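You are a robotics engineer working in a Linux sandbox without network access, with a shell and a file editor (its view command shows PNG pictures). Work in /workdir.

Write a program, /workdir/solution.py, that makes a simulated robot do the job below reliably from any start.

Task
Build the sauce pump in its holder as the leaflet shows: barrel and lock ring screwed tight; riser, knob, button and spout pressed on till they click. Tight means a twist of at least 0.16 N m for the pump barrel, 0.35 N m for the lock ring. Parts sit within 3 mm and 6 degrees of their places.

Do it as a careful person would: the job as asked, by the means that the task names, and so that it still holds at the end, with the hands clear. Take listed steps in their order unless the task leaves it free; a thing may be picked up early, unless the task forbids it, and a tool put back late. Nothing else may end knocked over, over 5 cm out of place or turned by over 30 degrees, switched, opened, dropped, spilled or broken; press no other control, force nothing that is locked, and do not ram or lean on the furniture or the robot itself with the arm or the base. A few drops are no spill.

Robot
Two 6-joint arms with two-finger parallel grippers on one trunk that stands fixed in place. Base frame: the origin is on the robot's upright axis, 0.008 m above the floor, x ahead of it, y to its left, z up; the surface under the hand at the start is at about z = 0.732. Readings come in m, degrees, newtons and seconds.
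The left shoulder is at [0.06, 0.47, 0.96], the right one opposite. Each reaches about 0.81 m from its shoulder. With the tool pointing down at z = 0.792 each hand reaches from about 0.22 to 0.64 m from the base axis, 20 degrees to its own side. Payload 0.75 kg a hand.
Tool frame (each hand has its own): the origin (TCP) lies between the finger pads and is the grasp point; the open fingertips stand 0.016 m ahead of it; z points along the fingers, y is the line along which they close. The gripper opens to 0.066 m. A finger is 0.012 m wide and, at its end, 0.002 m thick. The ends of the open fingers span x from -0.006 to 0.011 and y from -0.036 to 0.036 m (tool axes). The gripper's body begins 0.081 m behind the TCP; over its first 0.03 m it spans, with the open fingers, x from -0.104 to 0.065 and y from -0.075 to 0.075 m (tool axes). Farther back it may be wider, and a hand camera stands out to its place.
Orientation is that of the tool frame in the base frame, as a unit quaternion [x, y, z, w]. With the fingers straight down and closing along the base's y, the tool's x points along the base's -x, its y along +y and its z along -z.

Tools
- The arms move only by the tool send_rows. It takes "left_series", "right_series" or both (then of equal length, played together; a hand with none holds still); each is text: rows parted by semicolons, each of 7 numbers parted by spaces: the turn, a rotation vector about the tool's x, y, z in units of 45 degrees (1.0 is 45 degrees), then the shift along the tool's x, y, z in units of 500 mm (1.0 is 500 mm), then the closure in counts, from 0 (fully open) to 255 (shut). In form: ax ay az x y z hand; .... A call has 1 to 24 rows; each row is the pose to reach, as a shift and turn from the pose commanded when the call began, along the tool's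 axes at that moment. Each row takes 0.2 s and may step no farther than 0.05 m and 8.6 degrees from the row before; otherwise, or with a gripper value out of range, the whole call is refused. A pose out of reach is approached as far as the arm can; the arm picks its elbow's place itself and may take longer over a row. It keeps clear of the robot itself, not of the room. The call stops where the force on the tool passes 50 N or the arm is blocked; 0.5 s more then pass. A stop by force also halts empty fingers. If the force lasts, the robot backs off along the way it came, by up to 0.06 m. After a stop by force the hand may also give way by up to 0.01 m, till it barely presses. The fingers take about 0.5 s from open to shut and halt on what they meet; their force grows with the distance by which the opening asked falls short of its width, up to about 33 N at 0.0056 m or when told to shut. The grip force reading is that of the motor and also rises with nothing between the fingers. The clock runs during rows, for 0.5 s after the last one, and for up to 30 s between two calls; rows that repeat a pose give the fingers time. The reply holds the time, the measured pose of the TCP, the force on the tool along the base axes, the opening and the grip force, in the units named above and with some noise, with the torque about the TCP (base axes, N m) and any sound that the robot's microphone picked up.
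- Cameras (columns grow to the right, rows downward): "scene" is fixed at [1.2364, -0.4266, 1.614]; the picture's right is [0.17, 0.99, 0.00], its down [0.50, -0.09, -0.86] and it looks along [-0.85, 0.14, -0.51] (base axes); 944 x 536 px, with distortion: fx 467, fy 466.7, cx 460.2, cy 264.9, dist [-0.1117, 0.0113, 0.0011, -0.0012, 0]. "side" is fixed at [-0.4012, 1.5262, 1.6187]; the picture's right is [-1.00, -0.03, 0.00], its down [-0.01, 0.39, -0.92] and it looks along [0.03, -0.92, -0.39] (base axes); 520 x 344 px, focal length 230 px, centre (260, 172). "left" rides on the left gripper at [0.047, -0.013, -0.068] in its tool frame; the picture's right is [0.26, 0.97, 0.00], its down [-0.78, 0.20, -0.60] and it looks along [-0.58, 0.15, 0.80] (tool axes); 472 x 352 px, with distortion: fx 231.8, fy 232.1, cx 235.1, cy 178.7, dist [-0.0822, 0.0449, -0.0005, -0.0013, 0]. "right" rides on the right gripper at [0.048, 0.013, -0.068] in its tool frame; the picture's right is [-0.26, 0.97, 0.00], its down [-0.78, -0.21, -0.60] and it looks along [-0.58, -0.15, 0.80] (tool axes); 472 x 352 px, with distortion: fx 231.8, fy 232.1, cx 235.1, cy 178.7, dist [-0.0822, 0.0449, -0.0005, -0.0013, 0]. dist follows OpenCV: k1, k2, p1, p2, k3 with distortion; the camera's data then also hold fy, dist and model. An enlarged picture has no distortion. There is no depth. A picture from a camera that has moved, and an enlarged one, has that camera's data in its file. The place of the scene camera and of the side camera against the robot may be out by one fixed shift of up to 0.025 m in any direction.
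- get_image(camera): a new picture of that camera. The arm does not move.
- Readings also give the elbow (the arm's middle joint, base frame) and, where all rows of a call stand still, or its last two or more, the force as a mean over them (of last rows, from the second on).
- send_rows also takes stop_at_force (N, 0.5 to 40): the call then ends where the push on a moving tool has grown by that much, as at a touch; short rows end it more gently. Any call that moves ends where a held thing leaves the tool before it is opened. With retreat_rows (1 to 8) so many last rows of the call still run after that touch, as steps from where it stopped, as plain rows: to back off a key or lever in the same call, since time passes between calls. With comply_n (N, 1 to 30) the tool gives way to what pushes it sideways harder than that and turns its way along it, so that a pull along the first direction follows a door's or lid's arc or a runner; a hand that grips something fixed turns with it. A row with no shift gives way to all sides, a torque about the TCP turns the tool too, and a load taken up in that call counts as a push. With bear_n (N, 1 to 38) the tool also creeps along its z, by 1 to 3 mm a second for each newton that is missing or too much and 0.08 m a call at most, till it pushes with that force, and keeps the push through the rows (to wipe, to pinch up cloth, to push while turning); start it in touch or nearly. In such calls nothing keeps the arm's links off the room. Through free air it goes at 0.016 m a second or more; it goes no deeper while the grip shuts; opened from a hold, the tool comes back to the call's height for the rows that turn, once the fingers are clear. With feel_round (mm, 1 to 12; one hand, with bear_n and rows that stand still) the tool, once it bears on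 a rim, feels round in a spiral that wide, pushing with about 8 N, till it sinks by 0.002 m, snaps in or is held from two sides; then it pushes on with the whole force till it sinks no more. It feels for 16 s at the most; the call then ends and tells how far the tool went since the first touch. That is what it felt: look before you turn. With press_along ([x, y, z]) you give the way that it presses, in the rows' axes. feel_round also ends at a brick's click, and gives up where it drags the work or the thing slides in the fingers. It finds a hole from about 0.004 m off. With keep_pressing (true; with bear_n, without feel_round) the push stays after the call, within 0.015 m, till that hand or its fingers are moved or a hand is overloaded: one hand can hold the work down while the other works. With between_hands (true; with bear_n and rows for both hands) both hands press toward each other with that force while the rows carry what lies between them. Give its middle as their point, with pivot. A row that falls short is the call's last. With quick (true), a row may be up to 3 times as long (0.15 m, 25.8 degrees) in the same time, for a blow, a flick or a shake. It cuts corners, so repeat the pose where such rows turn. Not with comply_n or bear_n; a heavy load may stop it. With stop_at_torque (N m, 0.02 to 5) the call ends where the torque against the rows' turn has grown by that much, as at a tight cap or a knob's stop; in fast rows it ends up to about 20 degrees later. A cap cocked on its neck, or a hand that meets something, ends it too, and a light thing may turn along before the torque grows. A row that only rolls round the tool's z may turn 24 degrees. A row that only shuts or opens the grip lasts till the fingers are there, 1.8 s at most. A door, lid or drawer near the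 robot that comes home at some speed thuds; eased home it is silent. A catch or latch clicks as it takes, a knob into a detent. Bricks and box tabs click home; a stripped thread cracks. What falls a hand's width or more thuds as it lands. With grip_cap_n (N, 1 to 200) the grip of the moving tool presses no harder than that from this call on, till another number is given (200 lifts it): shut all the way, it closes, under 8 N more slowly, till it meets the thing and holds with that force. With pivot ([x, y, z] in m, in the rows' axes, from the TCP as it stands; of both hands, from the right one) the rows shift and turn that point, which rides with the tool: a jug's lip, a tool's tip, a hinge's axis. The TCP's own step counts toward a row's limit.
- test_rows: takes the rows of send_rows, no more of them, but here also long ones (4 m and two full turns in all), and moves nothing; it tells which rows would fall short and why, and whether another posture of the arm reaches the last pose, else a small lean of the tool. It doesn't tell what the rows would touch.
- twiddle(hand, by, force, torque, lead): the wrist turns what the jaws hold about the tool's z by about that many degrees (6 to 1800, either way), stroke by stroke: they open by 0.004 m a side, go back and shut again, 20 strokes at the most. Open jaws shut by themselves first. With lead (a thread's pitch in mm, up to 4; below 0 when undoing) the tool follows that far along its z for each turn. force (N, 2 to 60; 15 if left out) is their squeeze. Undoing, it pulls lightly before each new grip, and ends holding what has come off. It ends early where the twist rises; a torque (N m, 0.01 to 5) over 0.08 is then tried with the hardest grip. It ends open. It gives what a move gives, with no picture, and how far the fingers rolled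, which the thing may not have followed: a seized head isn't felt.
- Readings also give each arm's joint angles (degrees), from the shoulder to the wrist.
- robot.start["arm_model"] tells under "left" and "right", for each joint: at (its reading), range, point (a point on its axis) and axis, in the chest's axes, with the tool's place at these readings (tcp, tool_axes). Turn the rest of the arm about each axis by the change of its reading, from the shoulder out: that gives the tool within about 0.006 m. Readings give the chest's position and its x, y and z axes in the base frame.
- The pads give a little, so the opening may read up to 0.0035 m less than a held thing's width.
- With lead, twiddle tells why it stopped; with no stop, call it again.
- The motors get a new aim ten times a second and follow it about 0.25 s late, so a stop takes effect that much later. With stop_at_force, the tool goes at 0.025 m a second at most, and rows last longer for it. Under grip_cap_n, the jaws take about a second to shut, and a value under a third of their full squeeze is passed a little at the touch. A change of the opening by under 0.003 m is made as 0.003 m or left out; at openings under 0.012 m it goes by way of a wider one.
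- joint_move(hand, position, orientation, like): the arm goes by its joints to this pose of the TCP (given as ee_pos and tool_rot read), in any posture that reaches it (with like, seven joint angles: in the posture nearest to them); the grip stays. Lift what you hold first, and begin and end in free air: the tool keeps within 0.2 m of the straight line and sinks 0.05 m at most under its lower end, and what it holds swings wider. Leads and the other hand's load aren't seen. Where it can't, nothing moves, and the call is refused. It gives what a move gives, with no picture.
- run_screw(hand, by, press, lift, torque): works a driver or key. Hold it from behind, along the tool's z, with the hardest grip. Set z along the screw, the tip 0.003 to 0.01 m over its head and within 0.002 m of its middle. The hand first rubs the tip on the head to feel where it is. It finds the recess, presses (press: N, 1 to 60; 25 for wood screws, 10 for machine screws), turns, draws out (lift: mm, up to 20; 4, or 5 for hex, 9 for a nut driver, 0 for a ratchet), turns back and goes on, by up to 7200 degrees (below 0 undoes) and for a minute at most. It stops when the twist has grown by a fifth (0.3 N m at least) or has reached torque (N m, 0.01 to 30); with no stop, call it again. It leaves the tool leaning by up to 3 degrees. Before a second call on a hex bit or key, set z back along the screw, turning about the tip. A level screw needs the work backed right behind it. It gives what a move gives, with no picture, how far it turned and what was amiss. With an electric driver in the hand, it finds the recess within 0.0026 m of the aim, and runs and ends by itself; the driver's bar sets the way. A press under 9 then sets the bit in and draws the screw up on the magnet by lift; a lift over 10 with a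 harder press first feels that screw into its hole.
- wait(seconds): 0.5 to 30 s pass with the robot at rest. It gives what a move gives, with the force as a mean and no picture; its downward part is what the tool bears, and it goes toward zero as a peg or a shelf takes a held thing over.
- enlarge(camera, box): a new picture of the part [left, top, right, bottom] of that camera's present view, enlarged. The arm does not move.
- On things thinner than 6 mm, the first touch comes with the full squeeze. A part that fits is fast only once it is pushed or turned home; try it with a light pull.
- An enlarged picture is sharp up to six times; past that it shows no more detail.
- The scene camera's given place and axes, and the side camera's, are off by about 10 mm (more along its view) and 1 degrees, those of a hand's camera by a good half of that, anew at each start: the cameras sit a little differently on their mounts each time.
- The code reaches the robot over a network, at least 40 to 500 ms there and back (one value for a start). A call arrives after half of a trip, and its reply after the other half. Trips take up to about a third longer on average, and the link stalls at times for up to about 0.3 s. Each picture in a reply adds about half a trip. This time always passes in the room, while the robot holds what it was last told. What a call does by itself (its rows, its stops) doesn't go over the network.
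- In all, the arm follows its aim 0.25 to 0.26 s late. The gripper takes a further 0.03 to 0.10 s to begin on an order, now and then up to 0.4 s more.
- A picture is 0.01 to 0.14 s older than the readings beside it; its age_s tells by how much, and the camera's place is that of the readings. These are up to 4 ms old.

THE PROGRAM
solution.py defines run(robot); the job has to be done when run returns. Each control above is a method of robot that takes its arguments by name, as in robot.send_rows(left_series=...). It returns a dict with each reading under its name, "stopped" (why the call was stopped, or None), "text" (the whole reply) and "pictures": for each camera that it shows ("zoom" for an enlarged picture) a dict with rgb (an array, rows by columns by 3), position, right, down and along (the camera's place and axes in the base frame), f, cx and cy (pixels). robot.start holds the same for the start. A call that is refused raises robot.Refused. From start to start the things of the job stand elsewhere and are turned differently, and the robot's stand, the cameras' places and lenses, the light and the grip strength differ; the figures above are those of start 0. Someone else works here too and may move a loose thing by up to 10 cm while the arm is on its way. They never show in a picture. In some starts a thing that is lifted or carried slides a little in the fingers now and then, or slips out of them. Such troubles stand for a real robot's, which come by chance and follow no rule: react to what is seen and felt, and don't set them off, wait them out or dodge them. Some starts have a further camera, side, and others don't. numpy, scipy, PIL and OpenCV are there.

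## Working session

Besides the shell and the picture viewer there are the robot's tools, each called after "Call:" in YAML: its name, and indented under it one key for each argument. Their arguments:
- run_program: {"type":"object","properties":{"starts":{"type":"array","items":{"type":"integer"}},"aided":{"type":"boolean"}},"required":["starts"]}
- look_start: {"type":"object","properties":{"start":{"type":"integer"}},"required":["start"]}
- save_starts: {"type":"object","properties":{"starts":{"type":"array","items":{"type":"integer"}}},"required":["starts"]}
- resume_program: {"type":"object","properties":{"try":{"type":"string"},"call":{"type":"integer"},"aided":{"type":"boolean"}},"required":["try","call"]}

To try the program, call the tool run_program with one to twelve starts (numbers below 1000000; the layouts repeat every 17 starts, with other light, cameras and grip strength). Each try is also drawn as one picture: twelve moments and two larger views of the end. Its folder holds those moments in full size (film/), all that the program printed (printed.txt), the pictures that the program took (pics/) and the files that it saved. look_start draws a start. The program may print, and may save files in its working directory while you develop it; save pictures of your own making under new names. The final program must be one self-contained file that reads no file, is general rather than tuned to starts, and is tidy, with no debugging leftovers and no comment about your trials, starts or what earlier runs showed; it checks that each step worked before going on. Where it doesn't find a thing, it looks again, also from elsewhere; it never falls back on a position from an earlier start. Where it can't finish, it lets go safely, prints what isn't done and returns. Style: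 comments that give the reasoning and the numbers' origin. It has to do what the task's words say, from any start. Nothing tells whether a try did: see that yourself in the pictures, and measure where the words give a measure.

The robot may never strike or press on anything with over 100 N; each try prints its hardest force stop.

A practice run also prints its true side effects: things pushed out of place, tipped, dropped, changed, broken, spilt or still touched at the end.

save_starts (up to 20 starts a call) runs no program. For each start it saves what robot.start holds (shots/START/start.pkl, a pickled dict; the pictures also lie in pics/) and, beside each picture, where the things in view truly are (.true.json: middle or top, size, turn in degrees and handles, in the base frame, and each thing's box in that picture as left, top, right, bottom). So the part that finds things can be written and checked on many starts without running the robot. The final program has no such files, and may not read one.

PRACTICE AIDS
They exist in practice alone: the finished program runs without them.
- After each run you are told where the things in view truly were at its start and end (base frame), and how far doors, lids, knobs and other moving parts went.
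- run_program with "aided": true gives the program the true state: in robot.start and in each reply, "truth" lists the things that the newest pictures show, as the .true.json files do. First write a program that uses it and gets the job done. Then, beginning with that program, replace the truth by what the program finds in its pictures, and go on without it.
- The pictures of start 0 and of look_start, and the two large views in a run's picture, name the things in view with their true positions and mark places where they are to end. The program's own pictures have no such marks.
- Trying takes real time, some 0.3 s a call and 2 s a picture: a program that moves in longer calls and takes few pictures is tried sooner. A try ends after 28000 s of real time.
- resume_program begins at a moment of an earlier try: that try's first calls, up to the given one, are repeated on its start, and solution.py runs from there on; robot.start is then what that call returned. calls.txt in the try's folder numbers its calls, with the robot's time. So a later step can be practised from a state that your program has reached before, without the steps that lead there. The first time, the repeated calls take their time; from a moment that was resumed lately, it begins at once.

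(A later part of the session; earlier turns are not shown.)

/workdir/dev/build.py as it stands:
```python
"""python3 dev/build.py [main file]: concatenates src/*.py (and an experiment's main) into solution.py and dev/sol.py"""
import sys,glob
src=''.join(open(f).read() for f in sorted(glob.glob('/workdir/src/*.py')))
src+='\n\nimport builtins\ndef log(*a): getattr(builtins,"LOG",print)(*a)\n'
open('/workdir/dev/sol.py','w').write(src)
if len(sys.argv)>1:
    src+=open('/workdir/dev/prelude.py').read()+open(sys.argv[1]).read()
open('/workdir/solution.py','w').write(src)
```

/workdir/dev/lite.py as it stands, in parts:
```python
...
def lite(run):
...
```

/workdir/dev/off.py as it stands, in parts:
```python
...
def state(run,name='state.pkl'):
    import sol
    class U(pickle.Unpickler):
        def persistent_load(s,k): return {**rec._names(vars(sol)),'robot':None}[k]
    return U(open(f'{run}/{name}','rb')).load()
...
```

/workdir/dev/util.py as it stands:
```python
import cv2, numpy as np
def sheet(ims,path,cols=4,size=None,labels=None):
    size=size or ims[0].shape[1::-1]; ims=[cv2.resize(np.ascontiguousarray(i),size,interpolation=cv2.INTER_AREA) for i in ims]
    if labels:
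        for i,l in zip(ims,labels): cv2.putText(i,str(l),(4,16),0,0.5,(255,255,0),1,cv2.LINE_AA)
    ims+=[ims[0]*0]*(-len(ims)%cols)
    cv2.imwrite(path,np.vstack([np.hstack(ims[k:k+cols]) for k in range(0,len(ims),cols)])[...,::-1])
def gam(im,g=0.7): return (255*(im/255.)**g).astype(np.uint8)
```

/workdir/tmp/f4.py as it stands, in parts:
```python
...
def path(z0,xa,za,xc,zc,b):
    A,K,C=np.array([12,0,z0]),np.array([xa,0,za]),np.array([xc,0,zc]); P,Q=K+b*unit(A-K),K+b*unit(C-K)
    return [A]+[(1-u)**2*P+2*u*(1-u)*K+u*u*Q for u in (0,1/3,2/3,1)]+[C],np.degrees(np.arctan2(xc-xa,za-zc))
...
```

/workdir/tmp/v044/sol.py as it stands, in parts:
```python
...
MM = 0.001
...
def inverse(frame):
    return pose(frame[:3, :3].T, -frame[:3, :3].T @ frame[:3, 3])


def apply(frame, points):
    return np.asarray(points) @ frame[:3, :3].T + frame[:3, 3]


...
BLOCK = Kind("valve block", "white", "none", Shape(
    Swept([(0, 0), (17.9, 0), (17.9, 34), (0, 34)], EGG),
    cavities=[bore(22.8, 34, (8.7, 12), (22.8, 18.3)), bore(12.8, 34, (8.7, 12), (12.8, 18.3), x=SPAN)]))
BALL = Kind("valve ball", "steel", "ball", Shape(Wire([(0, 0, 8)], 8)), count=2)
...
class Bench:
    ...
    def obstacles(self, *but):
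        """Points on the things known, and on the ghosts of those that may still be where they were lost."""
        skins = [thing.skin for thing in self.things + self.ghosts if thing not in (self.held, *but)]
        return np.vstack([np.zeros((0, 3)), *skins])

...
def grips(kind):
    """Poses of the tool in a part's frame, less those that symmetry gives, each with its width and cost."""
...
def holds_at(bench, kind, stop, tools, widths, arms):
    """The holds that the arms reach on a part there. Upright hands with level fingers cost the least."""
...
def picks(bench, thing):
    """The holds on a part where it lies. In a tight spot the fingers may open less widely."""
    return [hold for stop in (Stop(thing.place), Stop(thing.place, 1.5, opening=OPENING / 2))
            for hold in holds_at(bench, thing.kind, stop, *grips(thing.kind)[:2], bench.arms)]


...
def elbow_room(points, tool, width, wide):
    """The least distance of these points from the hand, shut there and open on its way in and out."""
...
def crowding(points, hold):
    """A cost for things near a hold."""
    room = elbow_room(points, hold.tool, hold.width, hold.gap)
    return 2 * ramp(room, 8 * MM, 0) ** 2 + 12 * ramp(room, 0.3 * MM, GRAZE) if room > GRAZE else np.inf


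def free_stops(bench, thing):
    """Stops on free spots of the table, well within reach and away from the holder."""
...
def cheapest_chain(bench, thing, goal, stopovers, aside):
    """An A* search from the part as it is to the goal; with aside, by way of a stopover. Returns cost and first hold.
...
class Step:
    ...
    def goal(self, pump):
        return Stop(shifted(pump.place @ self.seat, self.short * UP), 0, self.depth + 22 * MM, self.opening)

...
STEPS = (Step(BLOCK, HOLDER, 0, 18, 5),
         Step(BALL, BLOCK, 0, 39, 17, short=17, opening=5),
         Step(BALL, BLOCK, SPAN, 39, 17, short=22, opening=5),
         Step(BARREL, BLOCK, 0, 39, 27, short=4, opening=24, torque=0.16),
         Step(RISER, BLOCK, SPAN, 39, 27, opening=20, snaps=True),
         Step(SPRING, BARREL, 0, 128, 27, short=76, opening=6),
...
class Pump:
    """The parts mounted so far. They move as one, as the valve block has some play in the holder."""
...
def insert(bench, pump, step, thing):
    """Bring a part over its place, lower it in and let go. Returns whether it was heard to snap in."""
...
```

```bash
cd /workdir && export OMP_NUM_THREADS=1 && cat tmp/o.py dev/lite.py dev/replay.py dev/f.sh dev/sum.sh dev/go.sh; python3 tmp/o.py 044 | cut -c1-330 | head -50
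```

```text
import sys; sys.path.insert(0,'dev')
from lite import *; import glob,numpy as np,re,collections
C=collections.Counter()
for p in sorted(glob.glob(f'runs/{sys.argv[1]}*')):
    L=lite(p[5:]); last=-9
    for i,(n,k,r) in enumerate(L):
        if n!='send_rows': continue
        h='left' if 'left_series' in k else 'right'
        for l in r['text'].split('\n'):
            if l.startswith(('left_','right_','chest','time_s','head','stops so')) or 'joints allow' in l: continue
            C[re.sub(r'[-\d.]+|left|right','#',l)[:110]]+=1
            if 'out of reach' in l or 'stopped' in l:
                if i>last+12: print(p[-2:],i,len(k[h+'_series'].split(';')),np.delete(r[h+'_joint angles'],2).round().astype(int).tolist(),np.round(r[h+'_ee_pos'],3).tolist(),l.replace(' hand out of reach, approached as far as the arm can','')[:110])
                last=i
for l,c in C.most_common(): print(c,l)
"""logs without pictures, cached"""
import pickle,os
def lite(run):
    p=f'/workdir/runs/{run}/'; 
    if os.path.exists(p+'lite.pkl'): return pickle.load(open(p+'lite.pkl','rb'))
    out=[]
    with open(p+'log.pkl','rb') as f:
        while True:
            try: n,kw,r=pickle.load(f)
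            except Exception: break
            r.pop('pictures',None); out.append((n,kw,r))
    pickle.dump(out,open(p+'lite.pkl','wb')); return out
def pics(run,calls):
    import cv2; out={}
    with open(f'/workdir/runs/{run}/log.pkl','rb') as f:
        for i in range(max(calls)+1):
            n,kw,r=pickle.load(f)
            if i in calls and r.get('pictures'): p=list(r['pictures'].values())[0]; p['rgb']=cv2.imdecode(p['rgb'],cv2.IMREAD_COLOR); out[i]=p
    return out
"""dev/replay.py RUN call call ...: replays the run's own program on its log, saves the bench before the call after each as at<call>.pkl"""
import sys,time,re,os,builtins,pickle,cv2; sys.path.insert(0,'/workdir/dev')
import rec
class Done(BaseException): pass
class Fake(rec.Rec):
    class Refused(Exception): pass
    def __init__(s,p,first,last,hook):
        s.f=open(p+'/log.pkl','rb'); s.calls=-1; s.last=last; s.hook=hook; s.latest=[]; s.now=0
        while s.calls<first: n,s.start=s.next(s.calls==first-1)
    def next(s,decode=True):
        n,k,r=pickle.load(s.f); s.calls+=1; s.latest=r.get('truth') or s.latest
        for pic in (r.get('pictures') or {}).values() if decode else (): pic['rgb']=cv2.imdecode(pic['rgb'],cv2.IMREAD_COLOR)
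        return n,r
    def __getattr__(s,name):
        def f(**kw):
            s.hook(s.calls)
            if s.calls>=s.last: raise Done
            n,r=s.next(); assert n==name,(s.calls,n,name); return r
        return f
def replay(run,calls,patch=None,first=None):
    p='/workdir/runs/'+run; G={'__name__':'old'}; exec(open(p+'/solution.py').read(),G); builtins.LOG=lambda *a:None
    cps=[(int(m[1]),m[2]) for m in re.finditer(r'\[(\d+)\] checkpoint (\w+)',open(p+'/log.txt').read()) if int(m[1])<=(min(calls) if first is None else first)]
    def hook(n):
        if n in calls and not patch:
            for t in b.things:
                for v in t.views: v.__dict__.pop('edges',None)
            rec.save_state(dict(b=b,truth=R.latest,calls=n),f'{p}/at{n}.pkl',G)
    R=G['REC']=Fake(p,cps[-1][0] if cps else 0,max(calls),hook)
    if patch: patch(G,R)
    try:
        if cps: b=rec.load_state(f'{p}/{cps[-1][1]}.pkl',G,R)['b']; k=0 if cps[-1][1]=='stock' else int(cps[-1][1][1:])+1
        else: b=G['Bench'](R); G['take_stock'](b); k=0
        if not hasattr(b,'pump'): b.pump=G['Pump'](b)
        for s in G['STEPS'][k:]: G['carry_out'](b,b.pump,s)
    except Done: pass
    except Exception as e: print(run,'replay ended',R.calls,repr(e))
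if __name__=='__main__': replay(sys.argv[1],[int(a) for a in sys.argv[2:]])
f () 
{ 
    grep -v "settle\| gap \|stock \|plan \|checkp" runs/$1/log.txt | awk -v a=$2 -v b=$3 '{n=substr($1,2)+0} n>=a&&n<=b' | cut -c1-${4:-240}
}
#!/bin/bash
# dev/sum.sh 041 -> troubles and ends of that batch
for r in /workdir/runs/$1*; do echo "== $(basename $r)"; awk '/ STEP /{s=$4" "$5} /stock .* None|ASIDE|END|Error/{print substr($0,1,150)} /TROUBLE/{print substr($1" "s": "substr($0,index($0,"TROUBLE")+8),1,150)}' $r/log.txt | tail -${2:-12}; done
#!/bin/bash
# dev/go.sh            -> full run;  dev/go.sh 040_start17 s3 -> resume after checkpoint s3 (prints the call number)
cd /workdir
if [ -z "$1" ]; then python3 dev/build.py dev/exp_all.py; exit; fi
n=$([ "$2" = stock ] && echo 0 || echo $(( ${2#s} + 1 )))
sed "s|^RESUME=None|RESUME=('$1/$2.pkl',$n)|" dev/exp_all.py > tmp/exp_res.py; python3 dev/build.py tmp/exp_res.py
grep "checkpoint $2$" runs/$1/log.txt
40 388 1 [35, 40, 82, -1, 55, -10] [0.471, -0.18, 0.797] stopped in row 1 (right hand): the force on the tool passed its limit at 74 N (the readings are from after the
40 564 10 [71, 6, 136, -26, 54, 53] [0.201, -0.27, 0.836] right: row 6 (row 6: the arm would meet the robot's body; short by 0.011 m and 8.0 degrees)
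41 99 21 [70, 4, 141, -46, 43, 65] [0.24, -0.266, 0.835] right: row 20 (row 20: the arm would meet the robot's body; short by 0.003 m and 0.0 degrees)
41 344 24 [-43, -1, 144, 6, 55, 45] [0.196, -0.572, 0.83] right: row 5 (row 5: the arm would meet the robot's body; short by 0.003 m and 4.0 degrees)
41 594 16 [55, 50, 75, -57, 53, -79] [0.488, 0.085, 0.792] stopped in row 16 (left hand): the arm was blocked; the commanded pose is now the measured one
41 620 24 [40, 31, 76, -15, 67, -44] [0.488, 0.174, 0.906] stopped in row 23 (left hand): the held thing left the tool; the commanded pose is now the measured one
43 108 18 [-30, -3, 150, 33, 42, 127] [0.263, -0.504, 0.825] right: row 14 (row 14: the arm would meet the robot's body; short by 0.003 m and 8.0 degrees)
43 143 13 [56, 40, 84, 1, 53, 51] [0.338, -0.056, 0.782] stopped in row 7 (right hand): the force on the tool passed its limit at 53 N (the readings are from after the
46 204 13 [83, 7, 138, -45, 47, -52] [0.194, -0.221, 0.835] right: row 11 (row 11: the arm would meet the robot's body; short by 0.003 m and 1.0 degrees)
46 267 8 [70, 19, 95, 1, 33, -175] [0.239, 0.035, 0.935] right: row 5 (row 5: joint 6 at its end (1 is at the shoulder); short by 0.011 m and 8.0 degrees)
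53 108 21 [78, 8, 131, -42, 50, 56] [0.222, -0.198, 0.852] right: row 19 (row 19: the arm would meet the robot's body; short by 0.022 m and 4.0 degrees)
41 # hand out of reach, approached as far as the arm can: row # (row #: the arm would meet the robot's body; shor
28 heard: snap
11 # hand out of reach, approached as far as the arm can: row # (row #: joint # at its end (# is at the shoulder)
2 stopped in row # (# hand): the force on the tool passed its limit at # N (the readings are from after the stop
2 stopped in row # (# hand): the arm was blocked; the commanded pose is now the measured one
1 heard: thud
1 stopped in row # (# hand): the held thing # the tool; the commanded pose is now the measured one
```

```bash
cd /workdir && export OMP_NUM_THREADS=1 && . dev/f.sh; cat dev/off.py | head -60; grep "stock\|calib" runs/044_start42/log.txt | cut -c1-100 | head -24; f 044_start42 100 400 200 | tail -12
```

```text
"""offline: arms and views of a logged survey"""
import sys,pickle,os,glob,json,time; sys.path.insert(0,'/workdir/dev')
from sol import *
from util import *
import rec
def raw(run):
    L=rec.load(run)
    class R: start=L[0][2]
    arms={n:Arm(R,n) for n in('left','right')}; views=[]
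    for n,kw,r in L[1:]:
        if n=='send_rows':
            for a in arms.values(): a.read(r)
        if n=='get_image' and len(views)<32:
            a=arms[kw['camera']]; v=View(r['pictures'][a.name],a); v.before=a.motors.copy(); v.age=r['pictures'][a.name].get('age_s'); v.truth=r.get('truth',[]); views.append(v)
    return list(arms.values()),views,L
def survey(run):
    arms,views,L=raw(run); c=run+'/cal.pkl'
    if not os.path.exists(c):
        t,m=calibrate(arms,views,0.738); pickle.dump((t,[(a.offset,a.mount) for a in arms]),open(c,'wb'))
    t,cal=pickle.load(open(c,'rb'))
    for a,(o,m) in zip(arms,cal): a.offset,a.mount=o,m
    for v in views: v.locate()
    truth={}
    for v in views:
        for x in v.truth: 
            if not any(n==x['name'] and length(np.array(c)-x['centre'])<.012 for n,c in truth): truth[(x['name'],tuple(x['centre']))]=x
    return arms,views,t,list(truth.values())
def chart(run,views,t):
    f=run+'/chart.pkl'
    if not os.path.exists(f):
        d=Chart(views,t,(.18,-.75),(.86,.72)); d.views=None; del d.edges; pickle.dump(d,open(f,'wb'))
    c=pickle.load(open(f,'rb')); c.views=views; return c
def state(run,name='state.pkl'):
    import sol
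    class U(pickle.Unpickler):
        def persistent_load(s,k): return {**rec._names(vars(sol)),'robot':None}[k]
    return U(open(f'{run}/{name}','rb')).load()
def overlay(v,things,hiders=(),scale=1,g=0.7,cols=((0,255,255),(255,0,255),(255,255,0))):
    im=cv2.resize(gam(v.rgb,g),None,fx=scale,fy=scale,interpolation=cv2.INTER_CUBIC)
    for (sh,P),c in zip(things,cols*9):
        for p in Sighting(v,sh,P,[np.eye(4)],hiders).pixels: cv2.circle(im,tuple(np.round(((p+0.5)*scale-0.5)*8).astype(int)),8,c,-1,cv2.LINE_AA,3)
    return im
[69] calibrated 0.7331 3932
[73] stock pump lid [ 0.36 -0.25  0.74]
[73] stock leaflet None
[73] stock piston [0.5  0.09 0.79]
[73] stock dish [ 0.5  -0.69  0.74]
[73] stock dish None
[73] stock valve block [0.3  0.05 0.75]
[77] stock holder [ 0.51 -0.04  0.74]
[81] stock drying board [ 0.59 -0.31  0.74]
[81] stock rod guide [0.4  0.17 0.74]
[81] stock colour button [ 0.47 -0.47  0.74]
[81] stock portion ring [ 0.48 -0.39  0.74]
[85] stock portion ring [ 0.37 -0.37  0.74]
[85] stock lock ring [0.62 0.02 0.74]
[85] stock pump knob [ 0.64 -0.1   0.74]
[90] stock return spring [0.54 0.17 0.75]
[94] stock pump barrel [0.41 0.09 0.76]
[100] stock riser pipe [ 0.71 -0.28  0.75]
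[104] stock spout [ 0.51 -0.33  0.74]
[108] stock valve ball [ 0.37 -0.37  0.75]
[116] stock valve ball [ 0.51 -0.12  0.75]
[116] checkpoint stock
[140] found [0.3  0.05 0.75] [([0.308, 0.053, 0.75], 79.0, 0, [0.733, 0.767])]
[140] TROUBLE the hands find no way to bring the valve block there [([0.308, 0.053, 0.75], 79.0, 0, [0.733, 0.767])] 
[152] found [0.3  0.05 0.75] [([0.308, 0.053, 0.75], 79.0, 0, [0.733, 0.767])]
[152] TROUBLE the hands find no way to bring the valve block there [([0.308, 0.053, 0.75], 79.0, 0, [0.733, 0.767])] 
[164] found [0.3  0.05 0.75] [([0.308, 0.053, 0.75], 79.0, 0, [0.733, 0.767])]
[164] TROUBLE the hands find no way to bring the valve block there [([0.308, 0.053, 0.75], 79.0, 0, [0.733, 0.767])] 
[176] found [0.3  0.05 0.75] [([0.308, 0.053, 0.75], 79.0, 0, [0.733, 0.767])]
[176] TROUBLE the hands find no way to bring the valve block there [([0.308, 0.053, 0.75], 79.0, 0, [0.733, 0.767])] 
[188] found [0.3  0.05 0.75] [([0.308, 0.053, 0.75], 79.0, 0, [0.733, 0.767])]
[188] TROUBLE the hands find no way to bring the valve block there [([0.308, 0.053, 0.75], 79.0, 0, [0.733, 0.767])] 
[190] Traceback (most recent call last):
[192] END 0 cpu 87 sim 386.8
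```

```bash
cd /workdir && export OMP_NUM_THREADS=1 && python3 dev/build.py >/dev/null; cat > tmp/a.py <<'E'
import sys; sys.path.insert(0,'dev')
from off import *
import builtins; builtins.LOG=print
s=state('runs/044_start42','stock.pkl'); b=s['b']; p=Pump(b)
th=[t for t in b.things if t.kind is BLOCK][0]
print(th.place.round(3), b.table, p.place.round(3), [np.degrees(a.offset).round(1) for a in b.arms])
g=STEPS[0].goal(p); pts=b.obstacles(th)
tools,widths,costs=grips(BLOCK)
P=picks(b,th); G=holds_at(b,BLOCK,g,tools,widths,b.arms)
for n,H in(('pick',P),('goal',G)):
    print(n,len(H))
    for h in sorted(H,key=lambda h:h.cost)[:14]:
        rooms=[(round(elbow_room(t.skin,h.tool,h.width,h.gap)/MM,1),t.kind.name) for t in b.things if t is not th]
        print(h.arm.name,h.grip,round(h.cost,1),round(crowding(pts,h),1),min(rooms))
for t in b.things:
    if t.kind is BALL: print(apply(inverse(p.place),t.middle)/MM)
E
python3 tmp/a.py
```

```text
[[ 0.185 -0.983  0.     0.297]
 [ 0.983  0.185  0.004  0.026]
 [-0.004 -0.     1.     0.733]
 [ 0.     0.     0.     1.   ]] 0.733084407273404 [[ 0.033  0.999  0.     0.505]
 [-0.999  0.033  0.    -0.018]
 [ 0.     0.     1.     0.734]
 [ 0.     0.     0.     1.   ]] [array([ 0. ,  0.1, -0.2,  0.1,  2.4, -0. ]), array([-0.4, -0.2,  0.3,  1.3,  1.4, -3.2])]
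pick 86
left 0 0.7 0.0 (np.float64(34.3), 'pump barrel')
right 0 0.7 0.0 (np.float64(34.3), 'pump barrel')
left 53 0.7 0.0 (np.float64(30.8), 'pump barrel')
right 53 0.7 0.0 (np.float64(30.8), 'pump barrel')
left 1 0.8 0.0 (np.float64(37.2), 'pump barrel')
right 1 0.8 0.0 (np.float64(37.2), 'pump barrel')
left 54 0.8 0.0 (np.float64(35.2), 'pump barrel')
right 54 0.8 0.0 (np.float64(35.2), 'pump barrel')
left 26 0.8 0.0 (np.float64(29.5), 'pump barrel')
left 79 0.8 0.0 (np.float64(24.6), 'pump barrel')
left 2 1.0 0.0 (np.float64(38.1), 'pump barrel')
left 55 1.0 0.0 (np.float64(37.6), 'pump barrel')
right 2 1.0 0.0 (np.float64(38.1), 'pump barrel')
left 27 1.1 0.0 (np.float64(35.9), 'pump barrel')
goal 26
right 78 1.4 10.6 (np.float64(-1.0), 'holder')
right 25 1.4 1.0 (np.float64(2.2), 'holder')
right 24 1.5 0.8 (np.float64(2.9), 'holder')
right 77 1.5 10.4 (np.float64(-1.0), 'holder')
left 3 1.8 inf (np.float64(-8.0), 'piston')
right 30 1.8 1.0 (np.float64(2.3), 'holder')
right 83 1.8 10.4 (np.float64(-1.0), 'holder')
right 29 1.9 1.0 (np.float64(2.2), 'holder')
left 50 1.9 inf (np.float64(-11.6), 'piston')
right 82 1.9 10.6 (np.float64(-1.0), 'holder')
left 56 2.0 inf (np.float64(-7.5), 'piston')
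left 104 2.0 inf (np.float64(-17.3), 'piston')
left 4 2.0 inf (np.float64(-13.8), 'piston')
left 57 2.0 inf (np.float64(-13.7), 'piston')
[ 346.92425987 -148.29230718   12.75469825]
[103.59348804   4.9591212   13.14530109]
```

```bash
cd /workdir && export OMP_NUM_THREADS=1 && cat >> tmp/a.py <<'E'
print(cheapest_chain(b,th,g,[],False)[0]); fs=free_stops(b,th); print(len(fs), sorted({tuple(s.place[:2,3].round(2)) for s in fs})[:10]); print(cheapest_chain(b,th,g,fs,False)[0])
print(sorted([(h.arm.name,int(h.grip),round(h.cost,1),round(crowding(pts,h),1)) for h in G]))
print(sorted([(h.arm.name,int(h.grip)) for h in P]))
E
python3 tmp/a.py | tail -5; awk '{n=substr($1,2)+0} n>=116&&n<=130' runs/044_start42/log.txt | cut -c1-200
```

```text
inf
208 [(np.float64(0.42), np.float64(0.28)), (np.float64(0.42), np.float64(0.29)), (np.float64(0.42), np.float64(0.3)), (np.float64(0.42), np.float64(0.31)), (np.float64(0.43), np.float64(0.28)), (np.float64(0.43), np.float64(0.29)), (np.float64(0.43), np.float64(0.3)), (np.float64(0.43), np.float64(0.31)), (np.float64(0.43), np.float64(0.32)), (np.float64(0.43), np.float64(0.33))]
inf
[('left', 3, np.float64(1.8), inf), ('left', 4, np.float64(2.0), inf), ('left', 5, np.float64(2.8), inf), ('left', 6, np.float64(4.1), inf), ('left', 48, np.float64(3.0), inf), ('left', 49, np.float64(2.3), inf), ('left', 50, np.float64(1.9), inf), ('left', 56, np.float64(2.0), inf), ('left', 57, np.float64(2.0), inf), ('left', 58, np.float64(2.8), inf), ('left', 59, np.float64(7.1), inf), ('left', 103, np.float64(2.3), inf), ('left', 104, np.float64(2.0), inf), ('right', 22, np.float64(2.9), np.float64(0.8)), ('right', 23, np.float64(2.1), np.float64(1.0)), ('right', 24, np.float64(1.5), np.float64(0.8)), ('right', 25, np.float64(1.4), np.float64(1.0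)), ('right', 29, np.float64(1.9), np.float64(1.0)), ('right', 30, np.float64(1.8), np.float64(1.0)), ('right', 31, np.float64(2.4), np.float64(1.1)), ('right', 76, np.float64(2.1), np.float64(11.2)), ('right', 77, np.float64(1.5), np.float64(10.4)), ('right', 78, np.float64(1.4), np.float64(10.6)), ('right', 82, np.float64(1.9), np.float64(10.6)), ('right', 83, np.float64(1.8), np.float64(10.4)), ('right', 84, np.float64(2.4), np.float64(10.2))]
[('left', 0), ('left', 0), ('left', 1), ('left', 1), ('left', 2), ('left', 2), ('left', 23), ('left', 23), ('left', 24), ('left', 24), ('left', 25), ('left', 25), ('left', 26), ('left', 26), ('left', 27), ('left', 27), ('left', 28), ('left', 28), ('left', 29), ('left', 29), ('left', 30), ('left', 30), ('left', 31), ('left', 31), ('left', 51), ('left', 51), ('left', 52), ('left', 52), ('left', 53), ('left', 53), ('left', 54), ('left', 54), ('left', 55), ('left', 55), ('left', 76), ('left', 76), ('left', 77), ('left', 77), ('left', 78), ('left', 78), ('left', 79), ('left', 79), ('left', 80), ('left', 80), ('left', 81), ('left', 81), ('left', 82), ('left', 82), ('left', 83), ('left', 83), ('left', 84), ('left', 84), ('left', 106), ('left', 106), ('right', 0), ('right', 0), ('right', 1), ('right', 1), ('right', 2), ('right', 2), ('right', 3), ('right', 3), ('right', 26), ('right', 26), ('right', 27), ('right', 27), ('right', 28), ('right', 28), ('right', 51), ('right', 51), ('right', 52), ('right', 52), ('right', 53), ('right', 53), ('right', 54), ('right', 54), ('right', 55), ('right', 55), ('right', 79), ('right', 79), ('right', 80), ('right', 80), ('right', 81), ('right', 81), ('right', 106), ('right', 106)]
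[116] examined valve ball [ 0.51 -0.12  0.75] 0.67 -0.7 0.67
[116] stock valve ball [ 0.51 -0.12  0.75]
[116] checkpoint stock
[116] STEP 0 valve block
[116] plan valve block inf
[116] TROUBLE the hands find no way to bring the valve block there [([0.308, 0.053, 0.75], 79.0, 0, [0.733, 0.767])] 
[128] found [0.3  0.05 0.75] [([0.308, 0.053, 0.75], 79.0, 0, [0.733, 0.767])]
[128] plan valve block inf
[128] TROUBLE the hands find no way to bring the valve block there [([0.308, 0.053, 0.75], 79.0, 0, [0.733, 0.767])] 
```

```bash
cd /workdir && export OMP_NUM_THREADS=1 && awk '{n=substr($1,2)+0} n>=136&&n<=165' runs/044_start43/log.txt | cut -c1-200; grep "stock valve block\|calibrated" runs/044_start43/log.txt; cat tmp/c.py; python3 tmp/c.py 044_start43 138 146
```

```text
[140]  hover 0.63 [-0.21 -0.21 -1.11] [ 0.36  0.21 -0.05]
[141]   settle [-21.66  16.4   17.86]
[142]   settle [-19.63  16.38  17.55]
[143] TROUBLE the arm met something [([0.344, -0.075, 0.748], -174.0, 0, [0.731, 0.765])]  | stopped in row 7 (right hand): the force on the tool passed its limit at 53 N (the readings are from after 
[155] found [ 0.34 -0.08  0.75] [([0.344, -0.075, 0.748], -174.0, 0, [0.731, 0.765])]
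[155] plan valve block 2.5
[155] hold right lean 1 [ 0.37 -0.07  0.76] pick [  52.   45.   79.   -1.   56. -133.]
[157]  hover 0.63 [0.95 0.9  0.18] [-0.35 -0.21 -0.03]
[158]   settle [-1.87 -0.48 -3.56]
[159]   settle [-1.1  -0.07 -1.14]
[160]  gap 0.0549 0.0558
[162]  in hand 0.62 [0.43 0.25 0.34] [ 0.05 -0.31  0.49] 0.0549
[162] plan valve block 1.4
[162] hold right lean 0 [ 0.46 -0.06  0.77] goal [ 46.  59.  49.   0.  72. 136.]
[165]  in hand 0.62 [ 0.01  0.05 -0.11] [ 0.06  0.13 -0.05] 0.0549
[165]  peek 0.54 0
[69] calibrated 0.732 3020
[73] stock valve block [ 0.33 -0.08  0.75]
import sys; sys.path.insert(0,'dev')
import rec,numpy as np
from lite import *; L=lite(sys.argv[1])
for i in range(int(sys.argv[2]),int(sys.argv[3])+1):
    n,k,r=L[i]
    if n!='send_rows': print(i,n); continue
    h='left' if 'left_series' in k else 'right'; rows=k[h+'_series'].split(';')
    ex=' | '.join(l for l in r['text'].split('\n') if not l.startswith(('left_','right_','chest','time_s','head','stops so')) and 'joints allow' not in l)
    print(i,r['time_s'],h,len(rows),np.delete(r[h+'_joint angles'],2),r[h+'_ee_pos'],r[h+'_ft_force'],r[h+'_finger_gap'],ex[:200])
    if len(sys.argv)>4:
        for row in rows[:int(sys.argv[4])]: print('     ',(np.array(row.split(),float)*[45,45,45,500,500,500,1]).round(1).tolist())
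138 399.8 right 24 [56.9 37.8 85.7 -0.7 56.2 49.5] [0.325, -0.0667, 0.7952] [-5.0, -7.3, 0.8] 0.066 
139 400.9 right 1 [57.  37.9 85.6 -0.7 56.1 49.5] [0.325, -0.0662, 0.7947] [-3.3, -6.3, 1.0] 0.066 
140 enlarge
141 406.1 right 17 [56.6 40.2 84.2 -0.5 52.7 51. ] [0.3349, -0.0566, 0.7817] [-11.9, -9.7, 25.4] 0.066 
142 409.6 right 13 [56.2 40.6 83.6 -0.2 53.2 51. ] [0.3369, -0.0566, 0.7814] [-14.6, -1.2, 38.4] 0.0658 
143 411.9 right 13 [55.9 40.5 83.5  0.7 53.3 50.9] [0.3375, -0.0564, 0.7822] [-1.0, 0.6, 8.2] 0.066 stopped in row 7 (right hand): the force on the tool passed its limit at 53 N (the readings are from after the stop); the commanded pose is now the measured one
144 413.2 right 2 [55.9 40.5 83.5  0.7 53.3 50.7] [0.3375, -0.0562, 0.7825] [1.6, 2.6, -0.7] 0.066 
145 415.4 right 6 [55.8 34.7 82.4  0.6 58.5 50.8] [0.3408, -0.0533, 0.8372] [-1.0, -1.9, -3.6] 0.066 
146 418.2 right 9 [45.  30.6 77.6 30.6 61.5 74.3] [0.3734, -0.0309, 0.9207] [-0.7, 0.0, -4.5] 0.066 
```

```bash
cd /workdir && dev/sum.sh 044_start47 40; dev/sum.sh 044_start46 30; grep STEP runs/044_start47/log.txt | tr '\n' ' '
```

```text
== 044_start47
[69] stock leaflet None
[69] stock dish None
[122] ASIDE riser pipe
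[1232] pump barrel: it does not get tight [([0.495, 0.004, 0.812], 101.0, 0, [0.761, 0.862])] 
[1890] riser pipe: it does not go in [([0.49, -0.064, 0.847], -101.0, 4, [0.791, 0.903])] 
[2026] ASIDE lock ring
[2405] spout : it is no longer there [([0.377, -0.192, 0.747], -4.0, 22, [0.718, 0.776])] 
[2450] spout : the fingers missed it [([0.375, -0.187, 0.752], -13.0, 2, [0.734, 0.769])] 
[2512] END all cpu 180 sim 4738.8
== 044_start46
[73] stock leaflet None
[73] stock dish None
[182] valve ball: the fingers missed it [([0.326, -0.406, 0.749], 46.0, 0, [0.741, 0.757])] 
[317] valve ball: the fingers missed it [([0.326, -0.406, 0.749], 46.0, 0, [0.741, 0.757]), ([0.5, 0.007, 0.766], -159.0, 10, [0.756, 0.775])] 
[342] valve ball: it is no longer there [([0.326, -0.406, 0.749], 46.0, 0, [0.741, 0.757]), ([0.5, 0.007, 0.766], -159.0, 10, [0.756, 0.775])] 
[639] riser pipe: the hands find no way to bring the riser pipe there [([0.645, -0.065, 0.755], -53.0, 87, [0.737, 0.774])] 
[658] riser pipe: the hands find no way to bring the riser pipe there [([0.645, -0.065, 0.755], -53.0, 87, [0.737, 0.774])] 
[1077] portion ring: it is no longer there [] 
[1195] spout : it is no longer there [([0.393, -0.229, 0.754], -2.0, 21, [0.725, 0.782])] 
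[1403] END all cpu 241 sim 3109.8
[122] STEP 0 valve block [172] STEP 1 valve ball [198] STEP 2 valve ball [220] STEP 3 pump barrel [1852] STEP 4 riser pipe [1915] STEP 5 return spring [1948] STEP 6 piston [1979] STEP 7 rod guide [2026] STEP 8 pump lid [2087] STEP 9 lock ring [2264] STEP 10 portion ring [2296] STEP 11 portion ring [2323] STEP 12 pump knob [2348] STEP 13 colour button [2380] STEP 14 spout 
```

```bash
cd /workdir && . dev/f.sh; f 044_start47 220 330 330 | tail -22; echo ...; f 044_start47 1170 1300 330; echo ...;  f 044_start47 1780 1852 400
```

```text
[220]  after 0.85 [-0.24 -0.85  0.39] [0. 0. 0.] [([0.497, 0.004, 0.759], -35.0, 128, [0.746, 0.773]), ([0.491, -0.062, 0.759], -103.0, 23, [0.749, 0.77])]
[220] STEP 3 pump barrel
[220] hold left lean 35 [0.63 0.26 0.77] pick [ 26.  49.  78. -41.  30.  67.]
[225]  hover 0.43 [-1.37 -2.2  -1.35] [ 0.03  0.63 -0.  ]
[229]  in hand 0.42 [0.07 0.35 0.03] [-0.46 -0.41 -0.55] 0.0536
[229] hold left lean 51 [0.5  0.   0.85] goal [37. 47. 73. 63. 36. 92.]
[232]  in hand 0.44 [-0.05 -0.04 -0.01] [-0.07  0.11 -0.09] 0.0536
[232]  peek 1.0 0.06
[234]  mouth 0.63 [-2.91  0.5  -0.83]
[246]  path (0.4 0.3 8.2 F-1) (-0.0 0.1 3.4 F-1) (-0.6 0.2 0.1 F1) (0.6 -0.2 -0.0 F2) (0.6 -0.4 0.0 F4)
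[246]  release [([0.496, 0.004, 0.816], 101.0, 0, [0.765, 0.866])]
[250]  after 0.45 [ 1.82  1.99 -0.14] [ 1.3  -0.46 -0.  ] [([0.497, 0.004, 0.816], 101.0, 0, [0.765, 0.866])]
[250]  stroke right 104 lean 25 [[41.0, 61.0, 33.0, 21.0, 72.0, -59.0], [53.0, 62.0, 30.0, -22.0, 74.0, 61.0]]
[258]  path 32:0.10/9/1.5/16.9
[269]  path 32:0.06/15/0.5/2.5 64:0.12/7/0.3/2.5 96:0.12/10/0.3/2.4 100:0.11/8/0.5/2.5
[280]  path 32:0.08/16/0.2/0.6 64:0.03/10/0.7/1.3 96:0.09/11/0.3/2.2 100:0.10/10/0.5/2.3
[291]  path 32:0.05/16/0.2/0.6 64:0.05/11/0.2/0.7 96:0.09/11/0.2/0.9 100:0.12/9/0.2/1.0
[302]  path 32:0.09/17/0.3/1.4 64:0.06/9/0.4/0.7 96:0.09/8/0.5/1.0 100:0.09/9/0.5/1.1
[314]  path 32:0.09/16/0.2/0.6 64:0.04/11/0.4/0.5 96:-0.04/14/0.5/0.7 100:0.14/9/0.4/0.6
[325]  path 32:0.07/17/0.4/1.0 64:0.03/10/0.2/0.5 96:0.10/10/0.3/0.6 100:0.12/11/0.2/0.7
...
[1180]  path 4:0.27/16/0.6/1.5 8:0.11/14/0.2/3.6 12:0.42/14/1.2/5.2 13:0.33/15/1.1/6.0 17:0.47/8/2.2/13.5
[1189]  path 4:0.08/10/0.4/2.2 8:0.08/11/1.1/12.8
[1197]  path 4:-0.06/12/0.2/6.6
[1209]  path 4:0.27/16/0.8/1.8 8:0.24/14/0.4/4.4 12:0.37/14/1.2/6.0 16:0.66/11/2.3/7.7
[1218]  path 4:-0.09/12/1.4/11.1
[1228]  path 4:0.21/14/0.4/3.9 8:0.27/14/0.8/4.7 12:0.17/12/0.8/11.6
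[1232] TROUBLE it does not get tight [([0.495, 0.004, 0.812], 101.0, 0, [0.761, 0.862])] 
[1236]  stroke right 104 lean 25 [[41.0, 61.0, 33.0, 21.0, 72.0, -59.0], [53.0, 62.0, 30.0, -22.0, 74.0, 61.0]]
[1243]  path 32:0.32/10/3.3/28.9
[1251]  path 32:0.27/8/3.1/27.7
[1261]  path 32:-0.04/10/1.7/19.3
[1271]  path 32:0.14/10/3.0/25.7
[1281]  path 32:0.11/8/3.1/28.4
[1289]  path 32:0.05/6/1.5/17.7
[1297]  path 32:0.36/8/1.4/17.4
...
[1780]  path 4:0.22/16/0.6/1.2 8:0.11/15/0.2/3.2 12:0.33/14/1.0/4.7 16:0.44/11/1.6/14.9
[1791]  path 4:0.21/16/0.3/2.3 8:0.17/16/0.6/4.8 12:0.11/12/0.9/10.4
[1799]  path 4:-0.13/9/0.5/8.1
[1807]  path 4:-0.01/12/0.7/7.2
[1816]  path 4:-0.13/12/0.7/6.9
[1825]  path 4:0.01/13/0.2/4.6 8:0.15/12/0.9/12.9
[1834]  path 4:0.14/11/1.4/14.8
[1849]  path 4:-0.02/15/0.7/2.3 8:0.20/15/0.2/2.9 12:0.40/14/1.1/3.8 13:0.46/15/1.5/4.2 14:0.48/14/1.3/4.5 15:0.53/15/1.4/4.8 16:0.57/15/1.9/5.2
[1852]  tight -312.0 [([0.495, 0.004, 0.812], 100.0, 0, [0.761, 0.862])]
[1852] STEP 4 riser pipe
[1852] hold right lean 20 [0.37 0.09 0.84] pick [61. 54. 46. -0. 59.  1.]
```

```bash
cd /workdir && export OMP_NUM_THREADS=1 && cat > tmp/t.py <<'E'
import sys; sys.path.insert(0,'dev')
import rec,numpy as np
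from lite import *; L=lite(sys.argv[1]); names=sys.argv[4].split(',')
for i in range(int(sys.argv[2]),int(sys.argv[3])+1):
    n,k,r=L[i]
    if n!='send_rows': continue
    h='left' if 'left_series' in k else 'right'; rows=k[h+'_series'].split(';')
    T=[(np.round(np.array(x['centre'])*1000,1).tolist(),x.get('yaw_deg',x.get('turn')),x.get('tilt_deg',x.get('tilt'))) for nm in names for x in r.get('truth') or [] if nm in x['name']]
    print(i,len(rows),(np.array(r[h+'_ee_pos'])*1000).round(1).tolist(),np.round(r[h+'_ft_force']).astype(int).tolist(),r[h+'_moment'],r[h+'_finger_gap'],r[h+'_grip_force'],T)
E
python3 - <<'E'
import sys; sys.path.insert(0,'dev')
from lite import *; L=lite('044_start47'); print([x for x in L[1243][2]['truth'] if 'barrel' in x['name']])
E
python3 tmp/t.py 044_start47 1240 1245 barrel,block; python3 tmp/t.py 044_start47 1840 1850 barrel,block;  python3 tmp/t.py 044_start47 255 259 barrel,block
```

```text
[{'name': 'pump barrel', 'centre': [0.496, 0.006, 0.812], 'size': [0.054, 0.054, 0.101], 'yaw': 99.0, 'tilt': 1, 'foot_top_z': [0.761, 0.863]}]
1240 13 [496.1, 1.5, 851.4] [-1, 0, 2] [-0.06, 0.11, 0.08] 0.0655 0.0 [([495.0, 4.0, 812.0], None, 0), ([493.0, -24.0, 756.0], None, 0)]
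1241 1 [496.2, 2.0, 851.3] [-1, -2, 9] [-0.02, 0.23, 0.08] 0.0535 33.4 [([495.0, 5.0, 812.0], None, 0), ([493.0, -24.0, 756.0], None, 0)]
1242 2 [495.9, 1.6, 851.2] [-2, -2, 13] [0.24, -0.38, -0.21] 0.0535 33.4 [([495.0, 4.0, 812.0], None, 0), ([493.0, -24.0, 756.0], None, 0)]
1243 9 [491.5, -9.4, 822.6] [6, 3, 10] [0.13, 0.25, 0.32] 0.0445 29.6 [([496.0, 6.0, 812.0], None, 1), ([493.0, -22.0, 757.0], None, 1)]
1244 2 [490.7, -10.2, 822.6] [-3, -3, 0] [0.11, -0.11, 0.05] 0.0443 32.0 [([496.0, 5.0, 812.0], None, 0), ([493.0, -22.0, 756.0], None, 0)]
1245 1 [490.4, -10.1, 822.5] [6, 4, 0] [-0.09, 0.14, 0.04] 0.0661 0.1 [([496.0, 5.0, 812.0], None, 0), ([493.0, -22.0, 756.0], None, 0)]
1840 13 [495.4, 1.6, 849.2] [-10, -8, 1] [0.1, -0.07, -0.03] 0.0655 0.0 [([495.0, 5.0, 812.0], None, 0), ([493.0, -23.0, 756.0], None, 0)]
1841 1 [495.7, 1.7, 849.4] [1, 0, 1] [-0.15, 0.1, 0.05] 0.0529 33.0 [([495.0, 5.0, 812.0], None, 0), ([493.0, -23.0, 756.0], None, 0)]
1842 2 [495.9, 1.5, 849.1] [3, 2, 13] [0.07, -0.15, -0.01] 0.0529 32.5 [([495.0, 4.0, 812.0], None, 0), ([493.0, -23.0, 756.0], None, 0)]
1843 2 [496.0, 0.5, 847.0] [12, 10, 15] [-0.05, 0.12, -0.02] 0.0524 30.8 [([494.0, 4.0, 812.0], None, 0), ([493.0, -24.0, 756.0], None, 0)]
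1844 2 [495.8, 0.4, 846.2] [12, 9, 15] [0.0, 0.09, 0.2] 0.0517 29.4 [([494.0, 4.0, 812.0], None, 0), ([493.0, -24.0, 756.0], None, 0)]
1845 2 [496.1, 0.3, 845.1] [12, 8, 14] [-0.04, 0.13, 0.4] 0.0518 29.7 [([495.0, 4.0, 812.0], None, 0), ([493.0, -24.0, 756.0], None, 0)]
1846 1 [495.9, 0.2, 844.6] [12, 8, 15] [-0.03, 0.11, 0.46] 0.0517 28.5 [([495.0, 4.0, 812.0], None, 0), ([493.0, -24.0, 756.0], None, 0)]
1847 1 [496.1, -0.0, 844.3] [11, 7, 14] [-0.02, 0.12, 0.48] 0.0518 29.8 [([495.0, 4.0, 812.0], None, 0), ([493.0, -24.0, 756.0], None, 0)]
1848 1 [496.2, -0.2, 843.9] [10, 8, 15] [0.07, 0.04, 0.53] 0.0518 29.8 [([495.0, 4.0, 812.0], None, 0), ([493.0, -24.0, 756.0], None, 0)]
1849 1 [496.1, -0.1, 843.4] [12, 9, 15] [-0.01, 0.08, 0.57] 0.0518 29.9 [([495.0, 4.0, 812.0], None, 0), ([493.0, -24.0, 756.0], None, 0)]
1850 2 [495.8, -0.1, 843.6] [11, 10, 2] [-0.12, 0.14, 0.15] 0.0518 29.4 [([495.0, 4.0, 812.0], None, 1), ([493.0, -24.0, 756.0], None, 0)]
255 13 [494.7, 0.8, 851.0] [-10, -8, 1] [0.03, 0.04, 0.04] 0.0657 0.0 [([497.0, 4.0, 816.0], None, 0), ([494.0, -24.0, 756.0], None, 0)]
256 1 [495.7, 1.8, 851.3] [-2, -3, 5] [-0.17, 0.37, 0.09] 0.0533 33.0 [([495.0, 5.0, 816.0], None, 1), ([494.0, -23.0, 757.0], None, 1)]
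257 2 [496.9, 1.6, 850.5] [7, 6, 14] [-0.17, 0.24, 0.02] 0.0533 32.9 [([496.0, 5.0, 816.0], None, 1), ([494.0, -23.0, 756.0], None, 1)]
258 9 [493.6, -1.5, 832.8] [10, 8, 9] [0.04, 0.3, 0.1] 0.0473 32.4 [([493.0, 4.0, 816.0], None, 1), ([493.0, -24.0, 757.0], None, 1)]
259 2 [492.9, -2.2, 833.6] [-8, -7, 1] [0.16, -0.21, -0.04] 0.0473 32.3 [([493.0, 4.0, 817.0], None, 2), ([493.0, -24.0, 757.0], None, 2)]
```

```bash
cd /workdir && for s in 44 45 46 47 48 53 55; do echo "== $s"; grep -v settle runs/044_start$s/log.txt | grep -B1 -A0 " tight \| stroke " | grep "tight\|stroke\|path [0-9]" | grep -v TROUBLE | sed 's/\[(\[.*//' | awk '{ if (length($0)>260) print substr($0,1,40) " ... " substr($0,length($0)-200); else print }'; done
```

```text
== 44
[254]  stroke right 288 lean 0 [[39.0, 38.0, 74.0, 0.0, 68.0, -137.0], [39.0, 38.0, 74.0, 0.0, 68.0, 147.0]]
[306]  path 32:0.03/10/0.2/1.1 64:0.09/1 ... 3 128:0.06/12/0.6/1.0 132:0.16/13/0.7/1.1 136:0.18/18/0.6/1.2 140:0.20/18/0.8/1.3 144:0.15/12/0.8/1.2 148:0.29/12/1.2/1.2 149:0.23/12/1.2/1.2 153:0.21/13/1.0/1.2 157:0.66/16/2.6/1.8 158:0.90/14/3.4/1.9
[309]  tight -6.0 
[655]  stroke right 288 lean 0 [[39.0, 36.0, 72.0, 0.0, 72.0, -137.0], [39.0, 36.0, 72.0, 0.0, 72.0, 147.0]]
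[735]  path 32:0.06/11/0.3/1.2 64:0.05/1 ... 4 228:0.08/14/0.3/1.3 232:0.12/12/0.2/1.4 236:0.06/12/0.3/1.3 240:0.10/11/0.5/1.2 244:0.09/12/0.3/1.2 248:0.29/14/0.8/1.2 249:0.25/13/0.8/1.2 253:0.54/14/2.4/1.2 254:0.64/13/2.5/1.1 255:0.67/13/2.7/1.1
[738]  tight -27.0 
== 45
[221]  stroke right 288 lean 0 [[36.0, 48.0, 56.0, 0.0, 76.0, -140.0], [36.0, 48.0, 56.0, 0.0, 76.0, 144.0]]
[276]  path 32:0.04/12/0.1/1.5 64:0.08/1 ... 7 132:0.16/11/0.6/0.7 136:0.22/15/0.9/0.9 140:0.25/15/0.5/1.0 144:0.27/14/0.9/0.9 145:0.30/13/1.0/0.9 146:0.28/13/1.0/0.9 147:0.28/13/1.0/0.9 148:0.23/13/0.9/0.9 152:0.79/16/2.9/1.0 153:0.80/16/2.8/1.0
[279]  tight -1.0 
[605]  stroke right 288 lean 0 [[36.0, 47.0, 52.0, 0.0, 81.0, -140.0], [36.0, 47.0, 52.0, 0.0, 81.0, 144.0]]
[684]  path 32:0.10/17/0.3/0.6 64:0.11/2 ... 7 236:0.13/15/0.4/1.7 240:0.12/14/0.4/1.7 244:0.07/16/0.4/1.8 248:0.21/16/0.9/1.8 252:0.36/10/1.5/1.7 253:0.48/17/1.7/1.7 254:0.54/17/2.2/1.8 255:0.54/14/2.1/1.7 256:0.64/15/2.5/1.8 257:0.71/18/2.7/1.8
[687]  tight -29.0 
== 46
[523]  stroke left 104 lean 25 [[53.0, 60.0, 34.0, -22.0, 73.0, 60.0], [40.0, 60.0, 34.0, 22.0, 73.0, -60.0]]
[636]  path 4:0.65/16/2.5/1.4 5:0.59/15/2.0/2.5
[639]  tight -17.0 
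[908]  stroke left 112 lean 30 [[54.0, 59.0, 33.0, -27.0, 75.0, 66.0], [38.0, 59.0, 34.0, 27.0, 74.0, -66.0]]
[1040]  path 4:0.63/19/1.4/0.7 5:0.72/19/1.2/0.8 6:0.77/20/1.6/0.8 7:0.84/18/1.5/0.8
[1043]  tight -7.0 
== 47
[250]  stroke right 104 lean 25 [[41.0, 61.0, 33.0, 21.0, 72.0, -59.0], [53.0, 62.0, 30.0, -22.0, 74.0, 61.0]]
[1228]  path 4:0.21/14/0.4/3.9 8:0.27/14/0.8/4.7 12:0.17/12/0.8/11.6
[1236]  stroke right 104 lean 25 [[41.0, 61.0, 33.0, 21.0, 72.0, -59.0], [53.0, 62.0, 30.0, -22.0, 74.0, 61.0]]
[1849]  path 4:-0.02/15/0.7/2.3 8:0.20/15/0.2/2.9 12:0.40/14/1.1/3.8 13:0.46/15/1.5/4.2 14:0.48/14/1.3/4.5 15:0.53/15/1.4/4.8 16:0.57/15/1.9/5.2
[1852]  tight -312.0 
[2118]  stroke left 104 lean 30 [[54.0, 59.0, 34.0, -27.0, 72.0, 63.0], [39.0, 58.0, 36.0, 26.0, 71.0, -62.0]]
[2261]  path 32:0.04/18/0.3/0.8 60:0.08/ ... :0.52/9/0.7/1.4 89:0.55/10/0.9/1.5 90:0.57/10/1.3/1.7 91:0.61/9/1.5/1.8 92:0.64/10/1.5/1.7 93:0.57/10/1.3/1.9 94:0.59/9/1.4/2.0 95:0.55/10/1.4/2.3 96:0.74/10/1.6/2.3 97:0.76/8/1.7/2.2 98:0.81/9/1.9/1.9
[2264]  tight -18.0 
== 48
[421]  stroke left 288 lean 0 [[39.0, 43.0, 63.0, -0.0, 74.0, 167.0], [39.0, 43.0, 63.0, -0.0, 74.0, -117.0]]
[473]  path 32:0.02/15/0.4/1.6 64:0.04/9 ... 4 128:0.08/11/0.3/1.6 160:0.03/13/0.3/1.7 192:0.12/11/0.6/1.9 196:0.17/12/0.7/2.0 200:0.23/13/0.8/2.0 204:0.17/12/1.0/2.1 208:0.24/12/1.1/2.1 212:0.21/16/0.8/2.2 216:0.76/16/3.2/2.9 217:0.84/11/3.5/3.1
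[476]  tight -5.0 
[740]  stroke left 288 lean 0 [[39.0, 42.0, 60.0, -0.0, 78.0, 167.0], [39.0, 42.0, 60.0, -0.0, 78.0, -117.0]]
[814]  path 32:0.00/18/0.5/0.5 64:0.05/1 ... 5 216:0.06/19/0.3/0.5 220:0.06/12/0.4/0.4 224:0.05/13/0.4/0.4 228:0.08/12/0.3/0.4 232:0.14/13/0.5/0.4 236:0.39/14/1.6/0.4 237:0.40/16/1.8/0.4 238:0.54/16/2.0/0.5 239:0.58/16/2.5/0.6 240:0.67/10/2.6/0.6
[817]  tight -12.0 
== 53
[214]  stroke left 288 lean 0 [[40.0, 39.0, 69.0, -0.0, 71.0, 168.0], [40.0, 39.0, 69.0, -0.0, 71.0, -116.0]]
[266]  path 32:0.02/11/0.3/1.2 64:0.06/1 ... 2 128:0.06/13/0.6/1.1 132:0.10/17/0.7/1.2 136:0.15/16/0.8/1.2 140:0.18/16/1.0/1.2 144:0.23/15/0.9/1.2 148:0.26/17/1.2/1.2 149:0.23/18/1.1/1.2 153:0.25/16/1.3/1.2 157:0.57/14/2.3/1.1 158:0.55/14/2.1/1.1
[269]  tight -6.0 
[476]  stroke left 288 lean 0 [[40.0, 38.0, 67.0, -0.0, 75.0, 168.0], [40.0, 38.0, 67.0, -0.0, 75.0, -116.0]]
[555]  path 32:0.03/10/0.3/0.7 64:0.07/2 ... 4 220:0.04/13/0.3/1.4 224:0.05/14/0.6/1.4 228:0.06/14/0.3/1.4 232:0.16/14/0.7/1.4 236:0.38/15/1.6/1.5 237:0.44/14/1.9/1.4 238:0.48/13/2.0/1.4 239:0.53/14/2.3/1.4 240:0.66/14/2.5/1.4 241:0.68/13/2.8/1.4
[558]  tight -13.0 
== 55
[258]  stroke left 136 lean 15 [[51.0, 59.0, 35.0, -14.0, 81.0, 72.0], [41.0, 59.0, 35.0, 14.0, 81.0, -72.0]]
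[334]  path 32:0.10/18/0.3/1.3 40:0.10/16/0.2/1.3 44:0.15/18/0.3/1.1 48:0.20/17/0.5/1.1 52:0.21/16/0.5/1.0 56:0.18/16/0.4/0.9 60:0.26/15/0.4/1.0 64:0.61/11/2.4/1.5 65:0.56/11/1.8/1.7
[337]  tight -5.0 
[535]  stroke left 136 lean 20 [[52.0, 58.0, 33.0, -19.0, 83.0, 74.0], [40.0, 58.0, 33.0, 19.0, 83.0, -73.0]]
[656]  path 4:0.15/19/0.5/0.4 8:0.14/18/ ... /18/0.9/0.5 24:0.14/18/0.6/0.5 28:0.13/19/0.5/0.5 32:0.16/18/0.7/0.6 36:0.19/18/0.8/0.7 40:0.49/19/1.1/0.8 41:0.52/18/1.5/0.9 42:0.60/18/1.9/0.8 43:0.62/17/2.0/0.8 44:0.72/17/2.4/0.7 45:0.77/17/2.5/1.0
[659]  tight -21.0 
```

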